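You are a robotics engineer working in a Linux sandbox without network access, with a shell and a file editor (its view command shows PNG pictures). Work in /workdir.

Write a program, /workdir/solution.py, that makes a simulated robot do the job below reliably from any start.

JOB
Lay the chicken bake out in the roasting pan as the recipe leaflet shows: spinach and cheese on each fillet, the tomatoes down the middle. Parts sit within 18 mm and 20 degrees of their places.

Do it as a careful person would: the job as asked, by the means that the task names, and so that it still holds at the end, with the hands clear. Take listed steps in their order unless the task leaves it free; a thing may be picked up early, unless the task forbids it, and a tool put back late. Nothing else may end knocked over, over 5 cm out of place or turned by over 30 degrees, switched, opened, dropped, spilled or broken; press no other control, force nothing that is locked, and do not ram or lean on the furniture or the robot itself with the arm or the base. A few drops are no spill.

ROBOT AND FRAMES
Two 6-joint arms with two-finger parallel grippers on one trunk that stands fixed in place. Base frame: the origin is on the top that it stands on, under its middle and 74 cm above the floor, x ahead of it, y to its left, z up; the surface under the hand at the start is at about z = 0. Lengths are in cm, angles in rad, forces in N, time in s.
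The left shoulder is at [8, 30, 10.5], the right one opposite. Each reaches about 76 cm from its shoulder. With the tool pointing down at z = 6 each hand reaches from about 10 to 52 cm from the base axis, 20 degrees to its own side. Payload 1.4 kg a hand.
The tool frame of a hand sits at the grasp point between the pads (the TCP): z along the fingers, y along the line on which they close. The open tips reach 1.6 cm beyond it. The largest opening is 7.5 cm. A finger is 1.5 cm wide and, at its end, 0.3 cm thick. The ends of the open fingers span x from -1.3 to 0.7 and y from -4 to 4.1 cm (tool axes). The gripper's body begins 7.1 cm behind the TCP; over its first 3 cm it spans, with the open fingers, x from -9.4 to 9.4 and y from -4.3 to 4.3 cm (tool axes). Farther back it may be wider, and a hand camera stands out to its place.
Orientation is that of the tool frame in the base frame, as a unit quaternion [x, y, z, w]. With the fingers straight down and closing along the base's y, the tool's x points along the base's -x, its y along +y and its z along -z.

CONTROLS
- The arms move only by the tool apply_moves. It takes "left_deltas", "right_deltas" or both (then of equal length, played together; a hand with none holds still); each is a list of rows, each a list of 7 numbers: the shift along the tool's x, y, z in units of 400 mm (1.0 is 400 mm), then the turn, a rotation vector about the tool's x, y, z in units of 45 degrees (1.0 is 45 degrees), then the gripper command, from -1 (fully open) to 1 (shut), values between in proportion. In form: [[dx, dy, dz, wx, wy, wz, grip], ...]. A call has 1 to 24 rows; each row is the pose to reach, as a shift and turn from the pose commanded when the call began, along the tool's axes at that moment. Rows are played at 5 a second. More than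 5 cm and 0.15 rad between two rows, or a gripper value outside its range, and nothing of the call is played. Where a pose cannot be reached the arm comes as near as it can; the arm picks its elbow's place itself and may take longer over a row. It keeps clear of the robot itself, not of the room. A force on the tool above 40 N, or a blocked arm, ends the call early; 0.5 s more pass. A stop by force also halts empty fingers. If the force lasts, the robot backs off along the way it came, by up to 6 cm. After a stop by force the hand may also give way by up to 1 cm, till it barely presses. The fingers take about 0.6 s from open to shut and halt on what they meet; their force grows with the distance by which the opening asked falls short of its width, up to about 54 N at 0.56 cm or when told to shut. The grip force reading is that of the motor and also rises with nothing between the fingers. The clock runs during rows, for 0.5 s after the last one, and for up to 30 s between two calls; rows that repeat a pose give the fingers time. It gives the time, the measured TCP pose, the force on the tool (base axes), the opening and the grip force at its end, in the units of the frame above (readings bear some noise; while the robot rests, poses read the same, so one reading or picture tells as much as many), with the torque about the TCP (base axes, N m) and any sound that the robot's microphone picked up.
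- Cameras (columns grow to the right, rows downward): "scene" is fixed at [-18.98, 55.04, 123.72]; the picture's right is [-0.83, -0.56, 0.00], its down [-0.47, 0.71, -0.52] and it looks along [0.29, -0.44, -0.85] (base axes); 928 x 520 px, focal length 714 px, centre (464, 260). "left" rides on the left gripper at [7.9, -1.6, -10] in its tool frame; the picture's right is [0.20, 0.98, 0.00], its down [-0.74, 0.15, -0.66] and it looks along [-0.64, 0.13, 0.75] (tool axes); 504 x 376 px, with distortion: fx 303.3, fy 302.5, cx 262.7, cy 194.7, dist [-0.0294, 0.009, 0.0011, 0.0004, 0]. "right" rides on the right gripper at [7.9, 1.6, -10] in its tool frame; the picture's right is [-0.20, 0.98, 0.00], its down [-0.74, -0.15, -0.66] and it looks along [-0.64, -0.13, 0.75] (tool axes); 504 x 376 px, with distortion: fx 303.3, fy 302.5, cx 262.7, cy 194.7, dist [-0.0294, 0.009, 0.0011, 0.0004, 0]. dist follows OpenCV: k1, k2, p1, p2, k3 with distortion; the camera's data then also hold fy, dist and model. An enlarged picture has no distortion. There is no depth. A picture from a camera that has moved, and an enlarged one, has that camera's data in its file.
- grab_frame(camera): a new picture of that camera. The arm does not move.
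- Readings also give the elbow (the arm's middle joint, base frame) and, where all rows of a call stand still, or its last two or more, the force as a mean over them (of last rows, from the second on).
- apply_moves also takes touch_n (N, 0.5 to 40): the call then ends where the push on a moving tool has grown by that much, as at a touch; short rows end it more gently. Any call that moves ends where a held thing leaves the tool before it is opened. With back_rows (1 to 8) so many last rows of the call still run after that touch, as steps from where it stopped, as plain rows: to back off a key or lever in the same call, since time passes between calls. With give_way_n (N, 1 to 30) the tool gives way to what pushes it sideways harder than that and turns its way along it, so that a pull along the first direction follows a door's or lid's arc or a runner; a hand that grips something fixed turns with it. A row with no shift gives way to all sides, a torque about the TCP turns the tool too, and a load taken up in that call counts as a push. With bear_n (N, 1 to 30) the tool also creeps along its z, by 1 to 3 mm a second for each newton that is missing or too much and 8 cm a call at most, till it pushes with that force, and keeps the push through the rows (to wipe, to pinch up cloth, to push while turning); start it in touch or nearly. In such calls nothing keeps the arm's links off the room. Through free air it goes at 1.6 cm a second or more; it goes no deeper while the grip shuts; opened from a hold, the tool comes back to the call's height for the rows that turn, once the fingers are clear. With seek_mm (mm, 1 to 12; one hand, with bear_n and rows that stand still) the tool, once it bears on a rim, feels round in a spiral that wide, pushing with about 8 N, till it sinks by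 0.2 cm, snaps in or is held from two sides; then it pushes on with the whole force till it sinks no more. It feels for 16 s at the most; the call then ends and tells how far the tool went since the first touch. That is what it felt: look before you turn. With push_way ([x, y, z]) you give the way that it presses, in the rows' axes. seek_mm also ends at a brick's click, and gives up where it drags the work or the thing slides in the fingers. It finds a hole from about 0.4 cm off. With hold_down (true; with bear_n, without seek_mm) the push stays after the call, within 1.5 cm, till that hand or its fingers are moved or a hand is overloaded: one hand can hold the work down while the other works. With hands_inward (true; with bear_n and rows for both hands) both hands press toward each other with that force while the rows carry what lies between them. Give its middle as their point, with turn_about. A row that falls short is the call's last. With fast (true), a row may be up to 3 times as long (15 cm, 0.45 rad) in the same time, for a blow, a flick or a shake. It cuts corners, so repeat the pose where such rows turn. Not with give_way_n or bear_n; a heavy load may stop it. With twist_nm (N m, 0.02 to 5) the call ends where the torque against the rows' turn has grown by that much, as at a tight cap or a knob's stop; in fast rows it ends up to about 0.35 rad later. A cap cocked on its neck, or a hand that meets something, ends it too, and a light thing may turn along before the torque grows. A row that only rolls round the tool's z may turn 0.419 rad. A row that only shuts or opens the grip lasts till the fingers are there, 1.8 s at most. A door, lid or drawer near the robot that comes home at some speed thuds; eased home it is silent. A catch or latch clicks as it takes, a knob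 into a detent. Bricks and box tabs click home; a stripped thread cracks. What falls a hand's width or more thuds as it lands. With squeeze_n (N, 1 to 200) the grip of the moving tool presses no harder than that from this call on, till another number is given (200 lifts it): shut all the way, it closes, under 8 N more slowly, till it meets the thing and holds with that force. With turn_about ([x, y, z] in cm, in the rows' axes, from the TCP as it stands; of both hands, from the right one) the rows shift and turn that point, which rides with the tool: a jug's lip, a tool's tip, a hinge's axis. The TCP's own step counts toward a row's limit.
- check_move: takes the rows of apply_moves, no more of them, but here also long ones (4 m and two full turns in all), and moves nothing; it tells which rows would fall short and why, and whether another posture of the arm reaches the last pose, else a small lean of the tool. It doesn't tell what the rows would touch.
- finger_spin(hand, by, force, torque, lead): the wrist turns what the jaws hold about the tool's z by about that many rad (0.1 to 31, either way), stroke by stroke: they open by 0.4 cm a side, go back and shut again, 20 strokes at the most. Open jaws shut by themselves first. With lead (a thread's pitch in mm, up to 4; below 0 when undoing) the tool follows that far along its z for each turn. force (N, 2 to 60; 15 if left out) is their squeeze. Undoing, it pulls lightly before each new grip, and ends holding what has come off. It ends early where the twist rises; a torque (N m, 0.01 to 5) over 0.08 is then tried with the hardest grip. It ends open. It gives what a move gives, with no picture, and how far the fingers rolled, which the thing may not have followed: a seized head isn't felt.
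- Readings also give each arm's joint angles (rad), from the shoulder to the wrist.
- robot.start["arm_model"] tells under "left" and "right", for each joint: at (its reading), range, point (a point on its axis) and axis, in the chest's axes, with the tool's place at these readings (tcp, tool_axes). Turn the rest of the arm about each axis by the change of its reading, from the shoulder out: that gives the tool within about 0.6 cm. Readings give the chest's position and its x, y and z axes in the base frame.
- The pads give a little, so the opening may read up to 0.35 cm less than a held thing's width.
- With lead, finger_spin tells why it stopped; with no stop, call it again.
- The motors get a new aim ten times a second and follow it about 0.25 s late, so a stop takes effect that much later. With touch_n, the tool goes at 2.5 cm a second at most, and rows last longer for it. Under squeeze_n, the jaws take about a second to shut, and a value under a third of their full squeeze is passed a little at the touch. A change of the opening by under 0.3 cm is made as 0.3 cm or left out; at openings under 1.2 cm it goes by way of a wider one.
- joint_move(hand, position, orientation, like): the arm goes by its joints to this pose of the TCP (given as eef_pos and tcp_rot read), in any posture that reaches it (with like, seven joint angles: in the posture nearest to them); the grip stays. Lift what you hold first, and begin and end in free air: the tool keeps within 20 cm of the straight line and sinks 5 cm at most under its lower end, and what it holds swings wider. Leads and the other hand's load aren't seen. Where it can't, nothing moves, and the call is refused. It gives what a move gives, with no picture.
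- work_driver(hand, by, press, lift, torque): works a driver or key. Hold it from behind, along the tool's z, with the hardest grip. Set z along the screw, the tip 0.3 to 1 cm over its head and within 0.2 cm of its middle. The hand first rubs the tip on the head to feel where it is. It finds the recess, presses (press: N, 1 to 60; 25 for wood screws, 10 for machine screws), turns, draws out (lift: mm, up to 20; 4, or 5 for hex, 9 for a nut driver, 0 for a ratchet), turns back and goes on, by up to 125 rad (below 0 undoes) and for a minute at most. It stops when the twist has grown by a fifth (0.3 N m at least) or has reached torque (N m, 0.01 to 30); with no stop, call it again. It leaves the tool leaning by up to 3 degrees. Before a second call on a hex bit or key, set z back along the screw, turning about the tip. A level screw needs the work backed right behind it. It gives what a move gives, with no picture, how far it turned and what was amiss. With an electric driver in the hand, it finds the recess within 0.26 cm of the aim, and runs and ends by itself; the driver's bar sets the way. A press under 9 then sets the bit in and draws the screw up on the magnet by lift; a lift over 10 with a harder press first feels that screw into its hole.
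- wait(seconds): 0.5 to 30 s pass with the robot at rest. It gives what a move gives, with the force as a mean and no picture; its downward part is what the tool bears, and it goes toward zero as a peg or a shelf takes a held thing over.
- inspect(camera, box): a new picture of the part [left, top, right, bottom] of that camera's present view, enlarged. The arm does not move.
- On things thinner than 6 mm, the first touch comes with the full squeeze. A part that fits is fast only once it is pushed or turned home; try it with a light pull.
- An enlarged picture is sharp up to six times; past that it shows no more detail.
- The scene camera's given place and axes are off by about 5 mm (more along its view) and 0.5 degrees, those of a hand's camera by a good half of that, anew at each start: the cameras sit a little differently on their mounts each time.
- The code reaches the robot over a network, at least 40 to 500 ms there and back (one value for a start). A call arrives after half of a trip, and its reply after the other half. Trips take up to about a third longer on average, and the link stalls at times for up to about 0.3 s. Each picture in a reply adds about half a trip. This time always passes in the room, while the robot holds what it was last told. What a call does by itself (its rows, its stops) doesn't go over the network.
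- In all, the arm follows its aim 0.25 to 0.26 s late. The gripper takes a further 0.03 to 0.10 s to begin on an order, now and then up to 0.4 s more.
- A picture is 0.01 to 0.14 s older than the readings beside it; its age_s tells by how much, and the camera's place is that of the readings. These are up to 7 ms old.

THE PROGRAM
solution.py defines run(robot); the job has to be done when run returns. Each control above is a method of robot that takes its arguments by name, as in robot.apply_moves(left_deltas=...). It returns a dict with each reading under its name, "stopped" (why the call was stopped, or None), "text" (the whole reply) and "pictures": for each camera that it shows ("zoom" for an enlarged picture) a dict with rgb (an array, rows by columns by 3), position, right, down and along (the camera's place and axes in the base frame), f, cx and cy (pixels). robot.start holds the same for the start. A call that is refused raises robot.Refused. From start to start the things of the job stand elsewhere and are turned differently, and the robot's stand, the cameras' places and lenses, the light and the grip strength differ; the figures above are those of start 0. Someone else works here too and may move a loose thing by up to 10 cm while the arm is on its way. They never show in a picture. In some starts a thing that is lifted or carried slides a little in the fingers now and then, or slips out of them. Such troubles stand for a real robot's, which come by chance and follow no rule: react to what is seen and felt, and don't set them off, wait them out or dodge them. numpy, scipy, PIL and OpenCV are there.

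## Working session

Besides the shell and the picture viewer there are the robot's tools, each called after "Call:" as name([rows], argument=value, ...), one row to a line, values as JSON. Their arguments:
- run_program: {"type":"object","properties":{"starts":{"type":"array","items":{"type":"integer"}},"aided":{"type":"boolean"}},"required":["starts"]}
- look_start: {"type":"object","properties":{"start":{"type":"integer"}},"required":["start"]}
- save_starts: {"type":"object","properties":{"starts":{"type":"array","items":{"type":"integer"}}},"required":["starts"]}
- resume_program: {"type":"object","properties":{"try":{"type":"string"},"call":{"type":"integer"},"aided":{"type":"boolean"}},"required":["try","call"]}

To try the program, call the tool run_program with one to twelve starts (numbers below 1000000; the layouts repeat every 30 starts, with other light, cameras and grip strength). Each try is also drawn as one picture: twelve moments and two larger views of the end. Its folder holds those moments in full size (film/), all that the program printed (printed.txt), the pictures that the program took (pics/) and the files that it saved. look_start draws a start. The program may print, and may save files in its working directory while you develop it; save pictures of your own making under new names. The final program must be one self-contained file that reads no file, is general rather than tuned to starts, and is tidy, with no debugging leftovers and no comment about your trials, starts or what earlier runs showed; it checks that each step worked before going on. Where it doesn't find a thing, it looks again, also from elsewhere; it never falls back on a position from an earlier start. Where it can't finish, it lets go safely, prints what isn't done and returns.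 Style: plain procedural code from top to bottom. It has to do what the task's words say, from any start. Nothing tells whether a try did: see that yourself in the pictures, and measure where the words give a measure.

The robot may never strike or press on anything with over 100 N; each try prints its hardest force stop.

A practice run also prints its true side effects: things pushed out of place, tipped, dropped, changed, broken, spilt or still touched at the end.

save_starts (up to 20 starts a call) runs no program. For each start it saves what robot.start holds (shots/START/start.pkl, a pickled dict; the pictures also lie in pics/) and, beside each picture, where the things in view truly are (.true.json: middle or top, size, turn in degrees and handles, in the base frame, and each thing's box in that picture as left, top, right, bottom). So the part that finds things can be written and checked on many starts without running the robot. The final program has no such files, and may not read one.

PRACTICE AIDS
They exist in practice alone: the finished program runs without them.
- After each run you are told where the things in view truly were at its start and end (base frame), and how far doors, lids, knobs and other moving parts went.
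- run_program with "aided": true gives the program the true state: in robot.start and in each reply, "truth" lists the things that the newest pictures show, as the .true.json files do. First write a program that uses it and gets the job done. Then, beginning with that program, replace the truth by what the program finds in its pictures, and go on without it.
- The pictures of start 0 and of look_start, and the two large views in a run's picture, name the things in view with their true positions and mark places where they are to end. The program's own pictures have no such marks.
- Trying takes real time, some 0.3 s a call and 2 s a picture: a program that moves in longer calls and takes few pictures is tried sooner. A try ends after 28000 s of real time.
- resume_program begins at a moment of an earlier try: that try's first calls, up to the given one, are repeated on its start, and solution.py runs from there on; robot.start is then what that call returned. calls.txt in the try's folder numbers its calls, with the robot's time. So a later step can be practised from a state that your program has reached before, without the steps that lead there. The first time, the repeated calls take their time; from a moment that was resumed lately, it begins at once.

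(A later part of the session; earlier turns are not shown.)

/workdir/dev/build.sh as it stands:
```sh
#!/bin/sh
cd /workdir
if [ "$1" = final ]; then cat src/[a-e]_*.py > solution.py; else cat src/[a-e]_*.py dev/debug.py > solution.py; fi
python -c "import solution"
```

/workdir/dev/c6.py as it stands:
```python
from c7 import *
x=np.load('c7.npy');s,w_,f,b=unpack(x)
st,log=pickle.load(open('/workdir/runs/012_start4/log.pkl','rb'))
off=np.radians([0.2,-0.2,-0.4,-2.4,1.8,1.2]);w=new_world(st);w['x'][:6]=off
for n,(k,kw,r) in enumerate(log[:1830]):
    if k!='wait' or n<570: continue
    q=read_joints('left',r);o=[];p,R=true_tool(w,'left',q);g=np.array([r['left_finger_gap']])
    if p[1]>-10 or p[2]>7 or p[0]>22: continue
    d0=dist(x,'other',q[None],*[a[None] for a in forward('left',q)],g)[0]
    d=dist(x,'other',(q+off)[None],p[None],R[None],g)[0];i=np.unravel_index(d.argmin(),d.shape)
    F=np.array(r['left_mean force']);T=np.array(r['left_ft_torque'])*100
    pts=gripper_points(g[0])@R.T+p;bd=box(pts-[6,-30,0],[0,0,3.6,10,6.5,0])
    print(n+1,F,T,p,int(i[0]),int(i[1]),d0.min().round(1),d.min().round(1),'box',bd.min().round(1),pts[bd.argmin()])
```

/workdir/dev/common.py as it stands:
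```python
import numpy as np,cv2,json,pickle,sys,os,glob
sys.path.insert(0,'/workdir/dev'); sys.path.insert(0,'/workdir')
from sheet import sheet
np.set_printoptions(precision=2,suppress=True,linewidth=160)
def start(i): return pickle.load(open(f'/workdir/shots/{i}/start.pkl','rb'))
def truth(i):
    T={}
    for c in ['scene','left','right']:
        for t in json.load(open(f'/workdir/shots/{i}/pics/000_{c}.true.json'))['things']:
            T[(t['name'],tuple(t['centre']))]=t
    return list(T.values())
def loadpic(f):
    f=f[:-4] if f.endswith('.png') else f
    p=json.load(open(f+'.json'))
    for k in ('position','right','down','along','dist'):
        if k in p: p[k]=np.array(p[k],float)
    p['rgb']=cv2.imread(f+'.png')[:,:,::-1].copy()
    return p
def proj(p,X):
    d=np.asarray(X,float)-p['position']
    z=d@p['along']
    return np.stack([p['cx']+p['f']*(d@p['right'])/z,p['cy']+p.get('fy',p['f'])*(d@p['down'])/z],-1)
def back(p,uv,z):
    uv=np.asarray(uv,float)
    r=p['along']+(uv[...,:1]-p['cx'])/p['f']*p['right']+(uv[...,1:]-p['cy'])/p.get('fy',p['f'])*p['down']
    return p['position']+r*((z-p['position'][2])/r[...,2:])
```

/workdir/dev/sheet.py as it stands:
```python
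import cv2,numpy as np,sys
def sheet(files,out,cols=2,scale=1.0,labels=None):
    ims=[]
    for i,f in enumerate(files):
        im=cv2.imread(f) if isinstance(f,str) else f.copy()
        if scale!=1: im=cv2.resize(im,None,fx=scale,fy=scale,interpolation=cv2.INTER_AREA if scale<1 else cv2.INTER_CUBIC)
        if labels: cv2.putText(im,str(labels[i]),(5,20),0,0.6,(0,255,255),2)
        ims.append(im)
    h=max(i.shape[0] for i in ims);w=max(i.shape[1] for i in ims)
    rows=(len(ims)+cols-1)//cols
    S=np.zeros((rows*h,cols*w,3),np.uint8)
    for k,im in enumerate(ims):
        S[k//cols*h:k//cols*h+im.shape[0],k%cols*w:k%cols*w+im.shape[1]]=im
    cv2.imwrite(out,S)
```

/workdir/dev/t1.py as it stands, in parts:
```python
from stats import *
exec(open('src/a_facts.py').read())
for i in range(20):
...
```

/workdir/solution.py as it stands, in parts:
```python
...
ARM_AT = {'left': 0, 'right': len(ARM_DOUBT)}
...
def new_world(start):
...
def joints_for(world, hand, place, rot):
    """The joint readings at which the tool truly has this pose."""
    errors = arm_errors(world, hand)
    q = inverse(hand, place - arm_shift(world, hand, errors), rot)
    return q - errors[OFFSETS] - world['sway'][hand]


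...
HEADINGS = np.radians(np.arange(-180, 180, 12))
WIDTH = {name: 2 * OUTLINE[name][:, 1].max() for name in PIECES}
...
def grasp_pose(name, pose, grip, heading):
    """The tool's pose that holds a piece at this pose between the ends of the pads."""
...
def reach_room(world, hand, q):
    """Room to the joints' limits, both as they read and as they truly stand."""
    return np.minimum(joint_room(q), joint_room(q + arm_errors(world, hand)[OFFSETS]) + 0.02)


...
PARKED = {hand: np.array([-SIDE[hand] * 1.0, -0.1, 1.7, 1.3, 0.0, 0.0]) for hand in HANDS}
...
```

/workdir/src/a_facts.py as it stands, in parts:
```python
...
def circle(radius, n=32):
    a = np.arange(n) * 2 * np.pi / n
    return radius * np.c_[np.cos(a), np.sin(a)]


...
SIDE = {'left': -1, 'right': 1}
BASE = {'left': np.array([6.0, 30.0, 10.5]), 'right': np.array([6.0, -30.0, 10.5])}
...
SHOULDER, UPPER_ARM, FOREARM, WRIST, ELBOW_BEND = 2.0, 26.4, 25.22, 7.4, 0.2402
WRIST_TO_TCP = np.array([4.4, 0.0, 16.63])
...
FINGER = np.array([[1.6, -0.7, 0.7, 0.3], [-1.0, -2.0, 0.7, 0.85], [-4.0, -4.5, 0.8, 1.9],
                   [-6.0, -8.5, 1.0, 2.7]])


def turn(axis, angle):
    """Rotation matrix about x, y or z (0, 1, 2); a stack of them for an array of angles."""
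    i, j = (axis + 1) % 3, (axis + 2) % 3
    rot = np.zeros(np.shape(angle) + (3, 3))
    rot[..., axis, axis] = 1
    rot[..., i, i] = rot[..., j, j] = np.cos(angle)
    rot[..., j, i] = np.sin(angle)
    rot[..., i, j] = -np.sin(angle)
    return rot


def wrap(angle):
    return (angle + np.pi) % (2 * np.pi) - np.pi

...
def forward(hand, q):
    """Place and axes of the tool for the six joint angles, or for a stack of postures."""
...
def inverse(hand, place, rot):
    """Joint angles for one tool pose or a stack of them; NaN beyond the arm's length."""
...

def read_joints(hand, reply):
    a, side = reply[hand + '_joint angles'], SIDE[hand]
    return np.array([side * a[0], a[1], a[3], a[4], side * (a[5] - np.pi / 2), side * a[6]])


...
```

```bash
cd /workdir/dev && sed -i 's/\[0,0,3.6,10,6.5,0\]/np.array([0,0,3.6,10,6.5,0])/' c6.py && python c6.py
```

```text
582 [-0.77  6.79 -1.52] [ 9. -2. -1.] [ 13.39 -17.43   4.52] 10 5 0.9 -0.0 box 0.4 [ 10.   -20.93   6.28]
585 [ 1.25 -4.22  7.46] [-28.  41.  -2.] [ 13.68 -17.48   3.8 ] 10 5 0.3 -0.2 box -0.0 [  9.57 -21.06   6.28]
713 [-0.07 -0.23 -0.04] [ 5. -5.  4.] [ 13.31 -17.48   5.63] 10 5 1.1 0.6 box 0.9 [  9.92 -20.97   7.37]
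716 [ 0.79 -2.42  7.52] [-22.  37.  -4.] [ 13.69 -17.49   3.89] 10 5 0.4 -0.2 box -0.0 [  9.59 -21.09   6.36]
727 [0.59 0.35 6.36] [-18.  30.  -5.] [ 13.43 -17.12   4.12] 10 5 0.5 -0.2 box -0.1 [  9.34 -20.86   6.4 ]
730 [ 1.61 -3.38  6.04] [-20.  32.  -8.] [ 13.53 -17.17   3.84] 10 5 0.5 -0.2 box -0.2 [  9.44 -20.78   6.3 ]
856 [0.58 0.34 6.62] [-19.  23.   2.] [ 13.41 -16.98   4.2 ] 10 5 0.6 -0.2 box -0.0 [  9.32 -20.83   6.49]
859 [ 1.24 -4.14  8.06] [-28.  39.  -4.] [ 13.36 -17.01   4.07] 10 5 0.5 -0.3 box -0.1 [  9.27 -20.85   6.36]
980 [ 0.41 -0.21  1.11] [-3. -3. -3.] [ 13.45 -16.64   5.43] 10 5 1.0 0.3 box 0.5 [  9.9  -20.97   6.91]
981 [ 0.6  -1.28  1.42] [-2. -1.  3.] [ 13.45 -16.64   5.43] 10 5 1.0 0.3 box 0.5 [  9.9  -20.97   6.91]
985 [-0.19  7.18  4.81] [-25.  26.   0.] [ 13.43 -16.68   4.04] 10 5 0.5 -0.1 box -0.2 [  9.36 -20.62   6.22]
988 [ 2.64 -4.34  6.73] [-27.  44.  -1.] [ 13.63 -16.52   3.7 ] 11 5 0.4 -0.1 box -0.1 [  9.54 -20.42   5.9 ]
1109 [-1.87  8.09 -1.76] [-4. -6.  5.] [ 18.89 -14.19   6.87] 9 5 4.7 4.3 box 5.7 [ 12.35 -20.51  11.45]
1110 [-1.45  7.51 -1.81] [-4.  1. -1.] [ 18.89 -14.19   6.87] 9 5 4.7 4.3 box 5.7 [ 12.35 -20.51  11.45]
1114 [-1.96 -2.08 16.19] [-55.  16.  -3.] [ 18.85 -13.7    2.16] 9 5 2.4 1.4 box 1.3 [ 10.37 -20.12   7.51]
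1117 [ 2.24 -1.23 14.2 ] [-37.  15.   7.] [ 18.39 -13.87   2.27] 9 5 1.7 0.7 box 0.6 [  9.46 -20.05   7.14]
1119 [ 2.13  0.12 13.86] [-37.  14.   9.] [ 18.38 -13.83   2.22] 9 5 1.7 0.7 box 0.6 [  9.45 -20.01   7.08]
1121 [ 2.1   0.68 13.92] [-39.  14.   4.] [ 18.38 -13.83   2.22] 9 5 1.7 0.7 box 0.6 [  9.45 -20.01   7.08]
1125 [ 1.4  -8.78  0.55] [-7.  5. -3.] [ 18.55 -14.83   4.33] 9 5 2.7 2.0 box 3.3 [ 11.38 -21.32   9.26]
1240 [-2.8   8.88 -1.83] [-1. -5.  4.] [ 21.02 -14.72   5.07] 16 5 6.6 6.0 box 6.5 [ 12.5  -17.23  11.66]
1244 [-4.85  2.25 35.35] [-117.  -52.  -14.] [ 21.1  -14.4    1.94] 16 5 5.4 4.5 box 4.7 [ 11.65 -17.22   9.65]
1248 [ 3.    8.94 27.85] [-101.  -37.   27.] [ 20.72 -14.78   2.3 ] 4 5 4.2 3.3 box 3.0 [ 12.2  -20.52   7.93]
1251 [ 4.64  8.5  27.89] [-86. -32.  25.] [ 20.54 -14.88   2.46] 4 5 3.8 3.0 box 2.5 [ 11.76 -20.48   7.84]
1523 [-0.62  3.53  0.51] [ 2. -5.  4.] [ 13.42 -17.46   4.67] 10 5 0.9 -0.0 box 0.4 [ 10.   -21.06   6.4 ]
1526 [ 1.11 -2.34  7.33] [-22.  34.  -2.] [ 13.6  -17.62   4.  ] 10 5 0.4 -0.3 box -0.0 [  9.48 -21.32   6.47]
1650 [-0.16 -3.21  1.15] [8. 0. 3.] [ 13.35 -17.22   5.  ] 10 5 1.3 0.3 box 0.4 [  9.94 -20.84   6.72]
1653 [ 1.38 -0.4   6.57] [-24.  30. -10.] [ 13.65 -17.53   4.01] 10 5 0.4 -0.3 box -0.1 [  9.51 -21.24   6.43]
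1664 [0.3  1.06 6.06] [-19.  26.  -3.] [ 13.3  -16.86   4.23] 10 5 0.6 -0.2 box -0.0 [  9.19 -20.71   6.47]
1667 [ 1.44 -3.9   6.73] [-19.  33.  -9.] [ 13.34 -16.9    3.97] 10 5 0.5 -0.2 box -0.1 [  9.21 -20.64   6.36]
1793 [ 0.44 -3.92  0.76] [6. 2. 6.] [ 21.23 -13.31   3.26] 9 5 5.0 4.1 box 4.5 [ 13.36 -20.16   8.9 ]
1797 [ 0.99  8.46 -0.72] [-10.  11.   5.] [ 14.66 -18.16   3.36] 11 5 -0.4 -0.3 box 0.5 [ 10.04 -22.06   6.6 ]
1799 [ 1.09  7.52 -0.17] [-14.  12.   4.] [ 14.66 -18.14   3.27] 11 5 -0.5 -0.4 box 0.4 [ 10.04 -22.05   6.49]
1815 [5.69 9.73 9.68] [-16.  -9.  18.] [ 20.82 -14.53   2.22] 9 5 2.8 1.6 box 1.5 [ 10.68 -19.6    7.53]
1817 [5.95 9.44 9.98] [-28.  -6.  15.] [ 20.82 -14.53   2.22] 9 5 2.8 1.6 box 1.5 [ 10.68 -19.6    7.53]
1819 [6.13 8.77 9.99] [-30.  -5.  11.] [ 20.82 -14.53   2.22] 9 5 2.8 1.6 box 1.5 [ 10.68 -19.6    7.53]
```

```bash
cd /workdir/dev && for s in 0 2 4 9; do grep -m1 SURVEY ../runs/012_start$s/trace.txt | grep -o 'leaflet.*'; done; python - <<'E'
from common import *
ims=[]
for s in (0,2,4,9):
    p=start(s)['pictures']['scene'];p={k:np.array(v) if k!='rgb' else v for k,v in p.items()}
    im=cv2.resize(p['rgb'][:,:,::-1],None,fx=3,fy=3,interpolation=cv2.INTER_CUBIC)
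    for y in (-30,30):
        P=np.array([[9.4,y-10.2,.5],[9.4,y+10.2,.5],[1.8,y+10.2,.5],[1.8,y-10.2,.5]]);cv2.polylines(im,[(proj(p,P)*3+1).astype(np.int32)],True,(0,255,0),1)
    a=np.linspace(0,6.3,40);cv2.polylines(im,[(proj(p,np.c_[5*np.cos(a),5*np.sin(a),0*a])*3+1).astype(np.int32)],True,(0,255,0),1)
    for t in truth(s):
        cv2.circle(im,tuple((proj(p,t['centre'])*3+1).astype(int)),3,(255,0,0),-1)
    c=(proj(p,[8,-18,0])*3).astype(int);ims.append(im[max(c[1]-280,0):,max(c[0]-350,0):][:560,:700])
cv2.imwrite('o.png',np.vstack([np.hstack(ims[:2]),np.hstack(ims[2:])]))
E
```

```text
leaflet [49.25 -6.75  0.    0.  ] [-0.4  0.1 -0.3  1.1 -0.8 -1.2] [ 0.3  0.  -0.4  2.5  0.4 -0.1]
leaflet [54.   -4.25  0.    0.  ] [-0.9 -0.3  0.1 -0.1 -2.2  0.4] [ 0.7 -0.4  0.6  1.3  0.8  0.1]
leaflet [53.75 14.5   0.    0.  ] [ 0.2 -0.2 -0.4 -2.4  1.8  1.2] [ 0.8  0.2 -0.6  7.3  0.2  1.3]
leaflet [53.5 19.   0.   0. ] [ 0.3 -0.1 -0.6  1.8  3.  -1. ] [ 0.4  0.4 -1.3  1.7  0.5  0.9]Traceback (most recent call last):
  File "<stdin>", line 12, in <module>
    return _nx.concatenate(arrs, 1, dtype=dtype, casting=casting)
           ~~~~~~~~~~~~~~~^^^^^^^^^^^^^^^^^^^^^^^^^^^^^^^^^^^^^^^
ValueError: all the input array dimensions except for the concatenation axis must match exactly, but along dimension 0, the array at index 0 has size 560 and the array at index 1 has size 416
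```

View /workdir/dev/o.png

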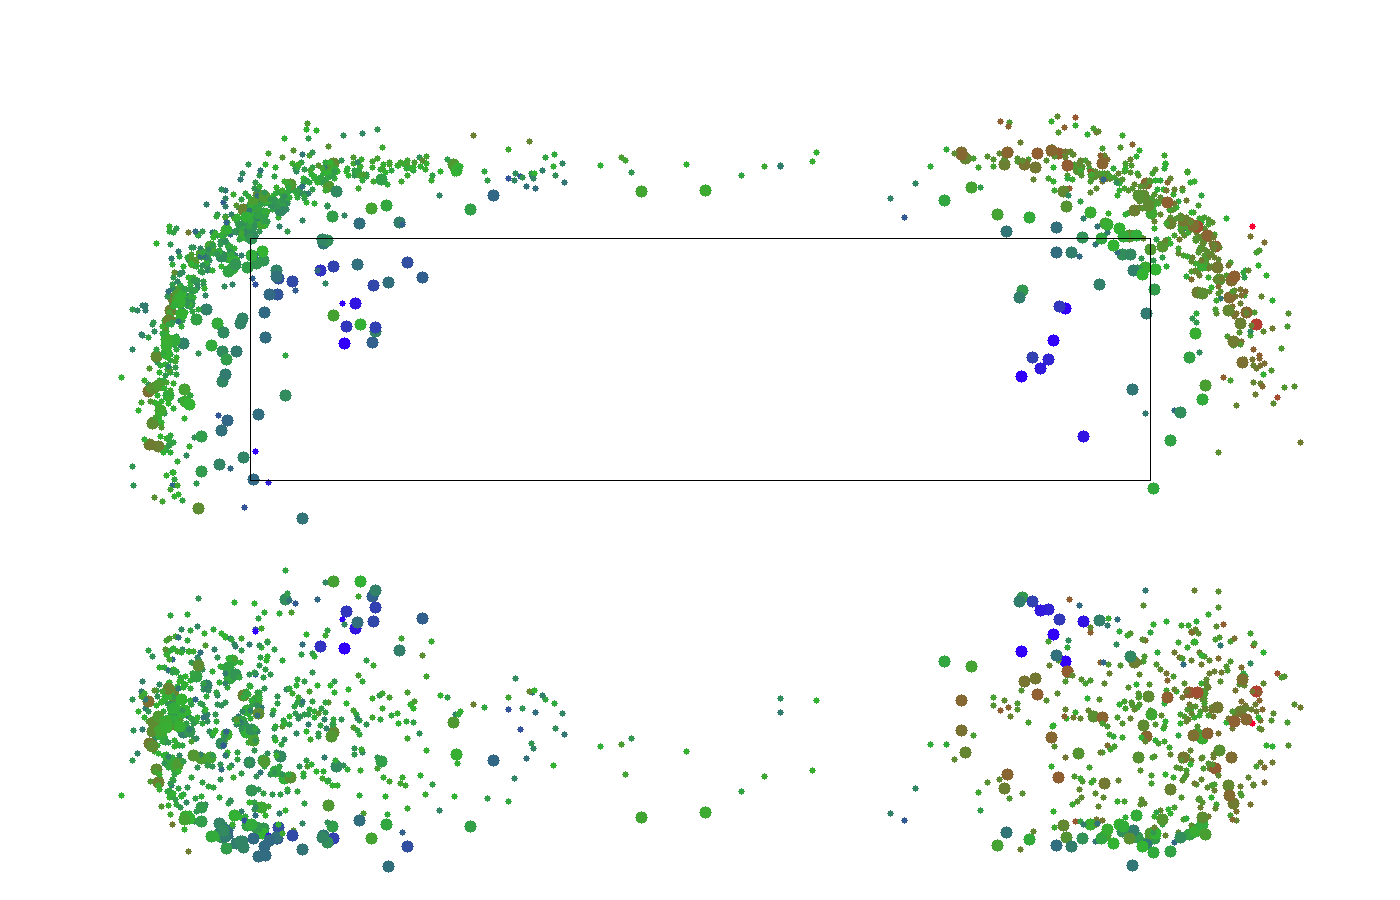

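```bash
cd /workdir/dev && python - <<'E'
from common import *
ims=[]
for s in (0,2,4,9):
    p=start(s)['pictures']['scene'];p={k:np.array(v) if k!='rgb' else v for k,v in p.items()}
    im=cv2.resize(p['rgb'][:,:,::-1],None,fx=3,fy=3,interpolation=cv2.INTER_CUBIC)
    for y in (-30,30):
        P=np.array([[9.4,y-10.2,.5],[9.4,y+10.2,.5],[1.8,y+10.2,.5],[1.8,y-10.2,.5]]);cv2.polylines(im,[(proj(p,P)*3+1).astype(np.int32)],True,(0,255,0),1)
    a=np.linspace(0,6.3,40);cv2.polylines(im,[(proj(p,np.c_[5*np.cos(a),5*np.sin(a),0*a])*3+1).astype(np.int32)],True,(0,255,0),1)
    for t in truth(s):
        cv2.circle(im,tuple((proj(p,t['centre'])*3+1).astype(int)),3,(255,0,0),-1)
    c=(proj(p,[8,-18,0])*3).astype(int);ims.append(cv2.getRectSubPix(im,(700,560),(float(c[0]),float(c[1]))))
cv2.imwrite('o.png',np.vstack([np.hstack(ims[:2]),np.hstack(ims[2:])]))
E
```

```text
(no output)
```

View /workdir/dev/o.png

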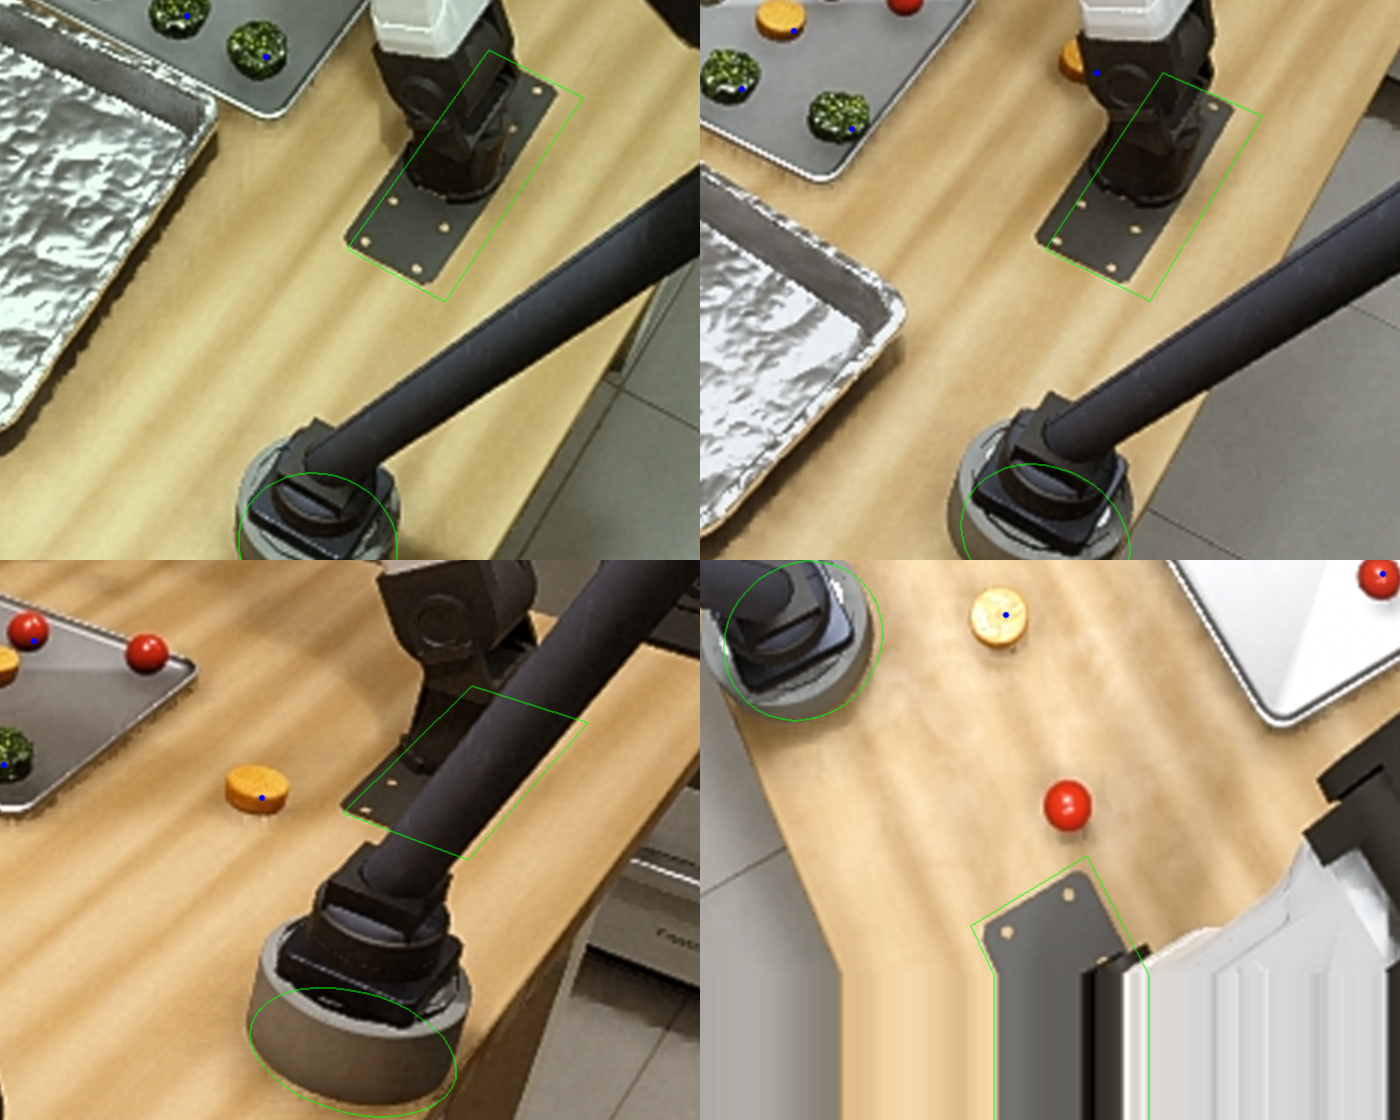

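```bash
cd /workdir && cp -r src src_v2 && python - <<'E'
import re
def sub(f,a,b,n=1):
    s=open(f).read(); assert s.count(a)>=1,(f,a); open(f,'w').write(s.replace(a,b) if n==0 else s.replace(a,b,n))
sub('src/a_facts.py','''                   [-6.0, -8.5, 1.0, 2.7]])
''','''                   [-6.0, -8.5, 1.0, 2.7]])

# What must not meet the robot, as balls (x, y, z, radius) in the right hand's tool frame.
HAND_BALLS = np.array([[8.6, 2.0, -10.8, 2.0], [4.3, 0.3, -12.6, 1.5], [-4.4, 0, -13, 4.0],
                       [-1, 0, -9, 2.5], [-8, 0, -9, 2.5]])
FINGER_BALLS = np.array([[-0.1, 0, 0.9, 1.1], [-0.1, 0.15, -1.1, 1.4], [0.1, 1.1, -3.6, 1.3],
                         [-0.3, 1.6, -6.2, 1.7], [-3, 0.35, -2.8, 1.8], [-5, 0.95, -5.6, 2.3],
                         [-8.1, 1.4, -5.9, 1.9]])
WRIST_MOTOR = np.array([-7.0, 0, 0, 3.5])  # from the wrist's middle; it does not roll with the hand

# The robot's parts as rounded boxes: middle, half sizes, radius.
ARM_FOOT = (0, 0.1, -6.2), (0.25, 7.2, 0), 3.6
ARM_SHOULDER = (1.2, 0, -0.3), (0.4, 0, 0.4), 4.7
ARM_UPPER = (0.2, 0, 13), (0.7, 1.4, 13), 2.2
TRUNK = [((-0.3, 0, 0), (0, 0, 3.8), 5.1), ((-1, 0, 30), (0, 0, 30), 2.0)]
''')
sub('src/a_facts.py','''def read_joints(''','''def box_distance(points, middle, half, radius):
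    return np.linalg.norm(np.maximum(abs(points - middle) - half, 0), axis=-1) - radius


def wrist_motor(hand, q):
    place, rot = forward(hand, q)
    return place - rot @ WRIST_TO_TCP + rot @ turn(2, -q[..., 5]) @ WRIST_MOTOR[:3]


def body_room(hand, postures, gap):
    """Distance of a hand from the trunk and from both arms, given both arms' joint angles."""
    q = postures[hand]
    place, rot = forward(hand, q)
    finger = FINGER_BALLS + [0, gap / 2, 0, 0]
    balls = np.vstack([HAND_BALLS * [1, SIDE[hand], 1, 1], finger, finger * [1, -1, 1, 1]])
    points = balls[:, :3] @ np.swapaxes(rot, -1, -2) + place[..., None, :]
    points = np.concatenate([points, wrist_motor(hand, q)[..., None, :]], -2)
    distances = [box_distance(points, *part) for part in TRUNK]
    for arm, q in postures.items():
        turned = (points - BASE[arm]) @ turn(2, q[..., 0])
        distances += [box_distance(points - BASE[arm], *ARM_FOOT), box_distance(turned, *ARM_SHOULDER),
                      box_distance((turned - [SHOULDER, 0, 0]) @ turn(1, q[..., 1]), *ARM_UPPER)]
    return (np.min(distances, 0) - np.r_[balls[:, 3], WRIST_MOTOR[3]]).min(-1)


def read_joints(''')
E
dev/build.sh final && cd dev && cat > cov.py <<'E'
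from common import *
from solution import *
import solution as S
st=start(0)
for off in ([0]*6,[0,0,0,7,0,0],[0,0,0,-5,3,0]):
  w=new_world(st);w['x'][ARM_AT['right']:ARM_AT['right']+6]=np.radians(off)
  for name,tl in (('cheddar',-30),('cheddar',-40),('red tomato',-30)):
    print(off,name,tl); print('     ',*['%4d'%y for y in np.arange(-44,-3,2)])
    for x in (16,14,13,12,11,10,8):
        o=[]
        for y in np.arange(-44,-3,2):
            P,R=map(np.array,zip(*[grasp_pose(name,np.array([x,y,0,0.]),(t,.3),HEADINGS) for t in np.radians(np.arange(tl,31,5))]))
            m=9
            for dz in (0,3,7):
                q=joints_for(w,'right',P+[0,0,dz],R);qt=inverse('right',P+[0,0,dz],R)
                b=np.minimum(*[body_room('right',{'right':a,'left':PARKED['left']},WIDTH[name]+1) for a in (q,qt)])
                m=np.minimum(m,np.where(reach_room(w,'right',q)>(.04 if dz==0 else -.2),np.nan_to_num(b,nan=-9),-9))
            o.append('%4.1f'%m.max())
        print('x %2d '%x,*o)
E
python cov.py
```

```text
[0, 0, 0, 0, 0, 0] cheddar -30
       -44  -42  -40  -38  -36  -34  -32  -30  -28  -26  -24  -22  -20  -18  -16  -14  -12  -10   -8   -6   -4
x 16   5.7  4.8  4.1  3.4  3.1  2.4  1.9  1.7  2.0  2.6  3.2  4.4  5.2  6.0  6.7  8.0  9.0  9.0  9.0  9.0  9.0
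x 14   4.5  3.4  2.7  1.7  1.1  0.8  0.2  0.0  0.3  0.9  1.7  3.1  3.8  4.5  5.5  6.8  8.1  9.0  9.0  9.0  8.8
x 13   4.2  3.0  1.8  1.2  0.1  0.1 -0.7 -0.7 -0.5  0.1  1.2  2.3  3.0  3.9  4.9  6.0  7.4  8.5  8.7  8.7  7.8
x 12   3.8  2.6  1.4  0.6 -0.7 -0.9 -1.4 -1.4 -1.4 -0.7  0.4  1.5  2.2  3.1  4.5  5.7  7.0  7.7  7.9  7.7  6.8
x 11   3.5  2.1  0.8 -0.2 -1.3 -1.9 -2.0 -2.2 -1.9 -1.2 -0.4  0.6  1.2  2.4  3.8  5.1  6.4  7.0  7.0  6.8  6.0
x 10   3.2  1.8  0.3 -0.8 -1.8 -2.8 -2.6 -2.7 -2.4 -1.8 -1.2 -0.3  0.6  1.8  3.4  4.9  5.7  6.4  6.2  5.9  5.1
x  8   2.8  1.1 -0.5 -1.9 -2.8 -3.9 -3.9 -3.5 -3.8 -3.6 -2.8 -1.9 -0.7  0.9  2.5  3.8  4.8  5.2  4.9  4.4  3.4
[0, 0, 0, 0, 0, 0] cheddar -40
       -44  -42  -40  -38  -36  -34  -32  -30  -28  -26  -24  -22  -20  -18  -16  -14  -12  -10   -8   -6   -4
x 16   5.8  4.8  4.1  3.4  3.1  2.7  2.3  2.1  2.2  2.6  3.5  4.4  5.2  6.0  6.7  8.0  9.0  9.0  9.0  9.0  9.0
x 14   4.5  3.4  2.7  1.9  1.4  1.3  0.6  0.3  0.6  1.1  2.2  3.1  3.8  4.5  5.5  6.8  8.1  9.0  9.0  9.0  8.8
x 13   4.2  3.1  2.2  1.4  0.7  0.4 -0.2 -0.4 -0.0  0.6  1.3  2.3  3.0  3.9  4.9  6.0  7.4  8.5  8.9  8.7  7.8
x 12   3.8  2.7  1.8  0.6 -0.1 -0.5 -0.9 -1.1 -1.0 -0.3  0.4  1.5  2.2  3.1  4.5  5.7  7.0  7.7  7.9  7.7  6.8
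x 11   3.5  2.4  1.3  0.2 -0.7 -1.2 -1.6 -1.8 -1.6 -0.8 -0.4  0.6  1.2  2.4  3.8  5.1  6.4  7.0  7.0  6.8  6.0
x 10   3.2  1.9  0.7 -0.4 -1.6 -2.1 -2.3 -2.5 -2.3 -1.8 -1.1 -0.3  0.6  1.8  3.4  4.9  5.7  6.4  6.2  5.9  5.1
x  8   2.8  1.1 -0.5 -1.8 -2.8 -3.8 -3.9 -3.3 -3.7 -3.6 -2.8 -1.9 -0.7  0.9  2.5  3.8  4.8  5.2  4.9  4.4  3.4
[0, 0, 0, 0, 0, 0] red tomato -30
       -44  -42  -40  -38  -36  -34  -32  -30  -28  -26  -24  -22  -20  -18  -16  -14  -12  -10   -8   -6   -4
x 16   6.0  5.0  4.2  3.4  3.1  2.6  2.0  1.9  2.1  2.7  3.3  4.5  5.2  6.0  6.7  8.0  9.0  9.0  9.0  9.0  9.0
x 14   4.6  3.5  2.7  1.8  1.4  0.9  0.2  0.0  0.4  0.9  1.8  3.1  3.7  4.5  5.5  6.8  8.1  9.0  9.0  9.0  8.8
x 13   4.1  3.0  1.9  1.3  0.4  0.2 -0.6 -0.7 -0.5  0.2  1.2  2.3  2.9  3.8  4.8  6.1  7.5  8.7  8.9  8.6  7.8
x 12   3.8  2.6  1.4  0.6 -0.5 -0.6 -1.4 -1.5 -1.4 -0.7  0.5  1.4  2.0  3.0  4.4  5.7  7.0  8.0  8.0  7.7  6.8
x 11   3.5  2.1  0.8 -0.1 -1.0 -1.6 -2.1 -2.3 -2.0 -1.2 -0.3  0.5  1.1  2.3  3.7  5.1  6.7  7.3  7.1  6.7  5.9
x 10   3.2  1.8  0.2 -0.6 -1.6 -2.6 -2.7 -2.8 -2.5 -1.7 -1.2 -0.4  0.4  1.6  3.3  4.9  6.1  6.7  6.6  5.8  5.1
x  8   2.7  0.9 -0.7 -2.0 -2.8 -3.8 -4.0 -3.6 -3.7 -3.5 -2.8 -2.0 -0.9  0.7  2.5  3.9  5.0  5.5  5.0  4.4  3.3
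[0, 0, 0, 7, 0, 0] cheddar -30
       -44  -42  -40  -38  -36  -34  -32  -30  -28  -26  -24  -22  -20  -18  -16  -14  -12  -10   -8   -6   -4
x 16   5.7  4.8  3.7  2.5  1.6  1.2  1.4  1.1  1.2  1.8  3.0  4.3  5.1  5.9  6.7  8.0  9.0  9.0  9.0  9.0  9.0
x 14   4.5  3.4  2.5  1.1  0.0 -0.5 -0.6 -0.6 -0.2  0.5  1.7  3.0  3.5  4.5  5.5  6.8  7.6  8.2  8.4  7.6  7.1
x 13   4.2  3.0  1.7  0.7 -0.5 -1.4 -1.7 -1.1 -0.8  0.1  1.2  2.1  2.7  3.9  4.9  6.0  6.9  7.2  7.6  6.6  6.1
x 12   3.8  2.6  1.3  0.3 -1.2 -2.1 -2.3 -1.9 -1.6 -0.7  0.4  1.0  1.8  3.1  4.5  5.6  6.3  6.6  6.6  5.7  5.1
x 11   3.5  2.1  0.8 -0.4 -1.5 -2.6 -3.2 -2.5 -2.1 -1.2 -0.4  0.2  1.1  2.4  3.8  5.0  5.5  5.9  5.7  4.7  4.1
x 10   3.2  1.8  0.3 -1.2 -1.9 -3.3 -3.8 -3.0 -2.7 -2.1 -1.2 -0.8  0.4  1.8  3.4  4.1  4.8  5.0  4.9  3.8  3.1
x  8   2.8  1.1 -0.5 -2.1 -2.9 -4.0 -4.2 -3.6 -4.1 -3.6 -3.0 -2.3 -0.7  0.6  1.9  2.9  3.6  3.6  3.0  1.7  0.9
[0, 0, 0, 7, 0, 0] cheddar -40
       -44  -42  -40  -38  -36  -34  -32  -30  -28  -26  -24  -22  -20  -18  -16  -14  -12  -10   -8   -6   -4
x 16   5.7  4.8  3.7  2.8  2.0  1.7  1.5  1.2  1.5  2.2  3.0  4.4  5.1  5.9  6.7  8.0  9.0  9.0  9.0  9.0  9.0
x 14   4.5  3.4  2.5  1.7  0.7 -0.0 -0.4 -0.4 -0.1  0.8  1.9  3.0  3.5  4.5  5.5  6.8  7.6  8.2  8.4  7.7  7.1
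x 13   4.2  3.1  2.2  1.0 -0.1 -0.8 -1.3 -1.1 -0.8  0.1  1.3  2.1  2.7  3.9  4.9  6.0  6.9  7.4  7.6  6.7  6.1
x 12   3.8  2.7  1.6  0.5 -0.6 -1.6 -2.1 -1.9 -1.5 -0.3  0.4  1.0  1.8  3.1  4.5  5.6  6.3  6.7  6.6  5.8  5.2
x 11   3.5  2.4  1.1 -0.2 -1.2 -2.4 -3.0 -2.5 -1.9 -1.2 -0.4  0.2  1.1  2.4  3.8  5.0  5.6  6.0  5.8  4.9  4.1
x 10   3.2  1.9  0.3 -0.9 -1.9 -3.0 -3.8 -3.0 -2.5 -2.1 -1.2 -0.8  0.4  1.8  3.4  4.1  4.9  5.1  5.1  3.9  3.1
x  8   2.8  1.1 -0.5 -2.1 -2.9 -3.9 -4.2 -3.6 -4.1 -3.6 -2.9 -2.3 -0.7  0.6  1.9  2.9  3.8  3.6  3.2  2.0  1.0
[0, 0, 0, 7, 0, 0] red tomato -30
       -44  -42  -40  -38  -36  -34  -32  -30  -28  -26  -24  -22  -20  -18  -16  -14  -12  -10   -8   -6   -4
x 16   6.0  4.8  3.9  2.7  1.9  1.3  1.4  1.3  1.4  2.0  3.2  4.3  5.1  5.9  6.7  8.0  9.0  9.0  9.0  9.0  9.0
x 14   4.6  3.5  2.6  1.4  0.1 -0.5 -0.4 -0.5 -0.1  0.6  1.8  2.9  3.5  4.4  5.5  6.8  7.8  8.4  8.6  7.6  7.0
x 13   4.1  3.0  1.8  0.9 -0.4 -1.3 -1.3 -1.1 -0.8  0.1  1.2  2.0  2.7  3.8  4.8  6.1  7.1  7.6  7.6  6.6  6.0
x 12   3.8  2.6  1.2  0.4 -1.0 -1.9 -2.3 -1.9 -1.6 -0.7  0.5  1.0  1.7  3.0  4.4  5.7  6.5  6.9  6.5  5.6  5.0
x 11   3.5  2.1  0.8 -0.3 -1.4 -2.5 -3.2 -2.5 -2.1 -1.2 -0.3  0.1  1.0  2.3  3.7  5.1  5.8  6.0  5.7  4.7  4.0
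x 10   3.2  1.8  0.2 -1.2 -1.9 -3.0 -3.9 -3.1 -2.7 -2.1 -1.2 -0.9  0.4  1.6  3.3  4.5  5.1  5.1  4.8  3.8  3.0
x  8   2.7  0.9 -0.7 -2.4 -3.0 -3.8 -4.2 -3.7 -4.2 -3.6 -3.1 -2.4 -0.9  0.7  2.1  3.1  3.9  3.8  2.9  1.6  0.8
[0, 0, 0, -5, 3, 0] cheddar -30
       -44  -42  -40  -38  -36  -34  -32  -30  -28  -26  -24  -22  -20  -18  -16  -14  -12  -10   -8   -6   -4
x 16   5.7  4.8  4.1  3.4  3.1  2.4  1.9  1.7  2.0  2.6  3.2  4.3  5.2  5.8  6.6  7.3  8.3  9.0  9.0  9.0  9.0
x 14   4.5  3.4  2.7  1.7  1.1  0.8  0.2  0.0  0.3  0.9  1.7  2.8  3.7  4.5  5.1  6.0  7.1  8.4  9.0  9.0  8.8
x 13   4.2  3.0  1.8  1.2  0.1  0.1 -0.7 -0.7 -0.5  0.1  1.1  2.0  2.8  3.6  4.5  5.5  6.5  7.7  8.4  8.7  7.8
x 12   3.8  2.6  1.4  0.6 -0.7 -0.9 -1.4 -1.4 -1.4 -0.7  0.2  1.2  2.0  2.7  3.7  4.7  6.0  7.1  7.8  7.7  6.8
x 11   3.5  2.1  0.8 -0.3 -1.3 -1.9 -2.0 -2.3 -1.9 -1.4 -0.7  0.4  1.2  2.1  3.1  4.3  5.5  6.4  7.0  6.8  6.0
x 10   3.2  1.8  0.3 -0.8 -1.8 -2.8 -2.7 -2.9 -2.8 -2.2 -1.6 -0.3  0.2  1.2  2.4  3.8  5.0  5.9  6.1  5.9  5.1
x  8   2.4  0.7 -0.8 -1.9 -2.8 -4.1 -4.2 -3.9 -3.8 -3.8 -2.9 -2.1 -1.3 -0.2  1.2  2.6  3.8  4.7  4.9  4.4  3.4
[0, 0, 0, -5, 3, 0] cheddar -40
       -44  -42  -40  -38  -36  -34  -32  -30  -28  -26  -24  -22  -20  -18  -16  -14  -12  -10   -8   -6   -4
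x 16   5.8  4.8  4.1  3.4  3.1  2.7  2.3  2.1  2.2  2.6  3.5  4.4  5.2  5.8  6.6  7.5  8.5  9.0  9.0  9.0  9.0
x 14   4.5  3.4  2.7  1.9  1.4  1.3  0.6  0.3  0.6  1.1  2.2  3.1  3.7  4.5  5.3  6.2  7.3  8.4  9.0  9.0  8.8
x 13   4.2  3.1  2.2  1.4  0.7  0.4 -0.2 -0.4 -0.0  0.6  1.3  2.3  3.0  3.6  4.5  5.5  6.7  7.9  8.8  8.7  7.8
x 12   3.8  2.7  1.8  0.6 -0.1 -0.5 -0.9 -1.1 -1.0 -0.3  0.4  1.5  2.2  3.1  4.0  5.0  6.1  7.4  7.9  7.7  6.8
x 11   3.5  2.4  1.3  0.2 -0.7 -1.2 -1.6 -1.8 -1.6 -0.8 -0.4  0.6  1.2  2.2  3.4  4.5  5.6  6.8  7.0  6.8  6.0
x 10   3.2  1.9  0.7 -0.4 -1.6 -2.1 -2.3 -2.5 -2.3 -1.8 -1.3 -0.3  0.3  1.3  2.7  3.9  5.2  6.1  6.2  5.9  5.1
x  8   2.7  0.9 -0.6 -1.8 -2.8 -3.8 -4.2 -3.6 -3.8 -3.8 -2.8 -1.9 -1.2  0.1  1.5  2.9  4.0  4.9  4.9  4.4  3.4
[0, 0, 0, -5, 3, 0] red tomato -30
       -44  -42  -40  -38  -36  -34  -32  -30  -28  -26  -24  -22  -20  -18  -16  -14  -12  -10   -8   -6   -4
x 16   6.0  5.0  4.2  3.4  3.1  2.6  2.0  1.9  2.1  2.7  3.3  4.5  5.2  5.8  6.7  7.5  8.5  9.0  9.0  9.0  9.0
x 14   4.6  3.5  2.7  1.8  1.4  0.9  0.2  0.0  0.4  0.9  1.8  2.8  3.6  4.5  5.2  6.1  7.2  8.5  9.0  9.0  8.8
x 13   4.1  3.0  1.9  1.3  0.4  0.2 -0.6 -0.7 -0.5  0.2  1.1  2.2  2.8  3.5  4.5  5.5  6.6  7.9  8.8  8.6  7.8
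x 12   3.8  2.6  1.4  0.6 -0.5 -0.6 -1.4 -1.5 -1.4 -0.7  0.3  1.3  2.0  2.7  3.7  4.7  6.1  7.3  8.0  7.7  6.8
x 11   3.5  2.1  0.8 -0.1 -1.0 -1.6 -2.1 -2.4 -2.0 -1.3 -0.6  0.5  1.1  2.0  3.0  4.3  5.5  6.7  7.1  6.7  5.9
x 10   3.2  1.8  0.2 -0.8 -1.6 -2.6 -2.7 -2.9 -2.8 -2.2 -1.4 -0.4  0.1  1.1  2.3  3.8  5.0  6.1  6.4  5.8  5.1
x  8   2.5  0.7 -0.8 -2.0 -2.8 -4.0 -4.0 -4.0 -3.9 -3.9 -2.8 -2.1 -1.5 -0.3  1.1  2.6  4.0  5.1  5.0  4.4  3.3
```

```bash
cd /workdir/dev && cat > cov2.py <<'E'
from common import *
from solution import *
st=start(0)
H=np.radians(np.arange(-180,180,4))
for off in ([0]*6,[0,0,0,7,0,0]):
  w=new_world(st);w['x'][ARM_AT['right']:ARM_AT['right']+6]=np.radians(off)
  for name,xy in (('cheddar',(14.2,-33.7)),('cheddar',(15.1,-28.7)),('cheddar',(13.4,-37.1)),('red tomato',(12,-37)),('red tomato',(13,-31))):
    o=[]
    for tl,sides in ((-30,[0]),(-40,[0]),(-30,[-10,10]),(-40,[-10,10]),(-30,[-20,20])):
        T=[(t,s) for t in np.arange(tl,11,5) for s in sides]
        P,R=map(np.array,zip(*[grasp_pose(name,np.array([*xy,0,0.]),(np.radians(t),.3),H) for t,s in T]))
        R=R@turn(0,np.radians([s for t,s in T]))[:,None]; P=P+np.array([[0,0,2.2*abs(np.sin(np.radians(s)))] for t,s in T])[:,None]
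        m=9
        for dz in (0,3,7):
            q=joints_for(w,'right',P+[0,0,dz],R);qt=inverse('right',P+[0,0,dz],R)
            b=np.minimum(*[body_room('right',{'right':a,'left':PARKED['left']},WIDTH[name]+1) for a in (q,qt)])
            m=np.minimum(m,np.where(reach_room(w,'right',q)>(.04 if dz==0 else -.2),np.nan_to_num(b,nan=-9),-9))
        i,j=np.unravel_index(m.argmax(),m.shape);o.append('%4.1f t%d s%d h%d |'%(m.max(),*T[i],np.degrees(H[j])))
    print(off[3],name,xy,*o)
E
python cov2.py
```

```text
0 cheddar (14.2, -33.7)  1.0 t-30 s0 h-52 |  1.3 t-40 s0 h-44 |  1.5 t-30 s10 h-44 |  1.7 t-40 s10 h-40 |  2.0 t-30 s20 h-40 |
0 cheddar (15.1, -28.7)  1.2 t-30 s0 h-20 |  1.4 t-40 s0 h-12 |  1.6 t-30 s10 h-12 |  1.8 t-40 s10 h-8 |  2.1 t-30 s20 h-8 |
0 cheddar (13.4, -37.1)  0.9 t-30 s0 h-52 |  1.3 t-40 s0 h-40 |  1.3 t-30 s-10 h12 |  1.4 t-40 s10 h-44 |  1.8 t-30 s-20 h0 |
0 red tomato (12, -37)  0.1 t-25 s0 h20 |  0.4 t-40 s0 h-32 |  0.5 t-10 s-10 h0 |  0.6 t-40 s-10 h4 |  0.9 t-20 s-20 h-8 |
0 red tomato (13, -31) -0.6 t-30 s0 h-32 | -0.3 t-40 s0 h-24 | -0.2 t-30 s10 h-24 |  0.1 t-40 s10 h-16 |  0.2 t-20 s20 h-20 |
7 cheddar (14.2, -33.7) -0.4 t-30 s0 h-59 |  0.1 t-40 s0 h-52 |  0.4 t-25 s10 h-56 |  0.5 t-40 s10 h-48 |  1.0 t-5 s20 h-52 |
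7 cheddar (15.1, -28.7)  0.5 t-30 s0 h-32 |  0.7 t-40 s0 h-28 |  1.2 t-25 s10 h-20 |  1.2 t-25 s10 h-20 |  1.5 t-25 s20 h-8 |
7 cheddar (13.4, -37.1)  0.4 t-25 s0 h20 |  0.8 t-40 s0 h-44 |  1.2 t-25 s-10 h12 |  1.2 t-25 s-10 h12 |  1.8 t-30 s-20 h0 |
7 red tomato (12, -37) -0.2 t-25 s0 h16 | -0.1 t-40 s0 h-36 |  0.5 t-20 s-10 h4 |  0.5 t-20 s-10 h4 |  0.6 t-25 s-20 h-12 |
7 red tomato (13, -31) -1.1 t-20 s0 h-52 | -1.1 t-40 s0 h-52 | -0.6 t-15 s10 h-32 | -0.6 t-15 s10 h-32 | -0.1 t-25 s20 h-20 |
```

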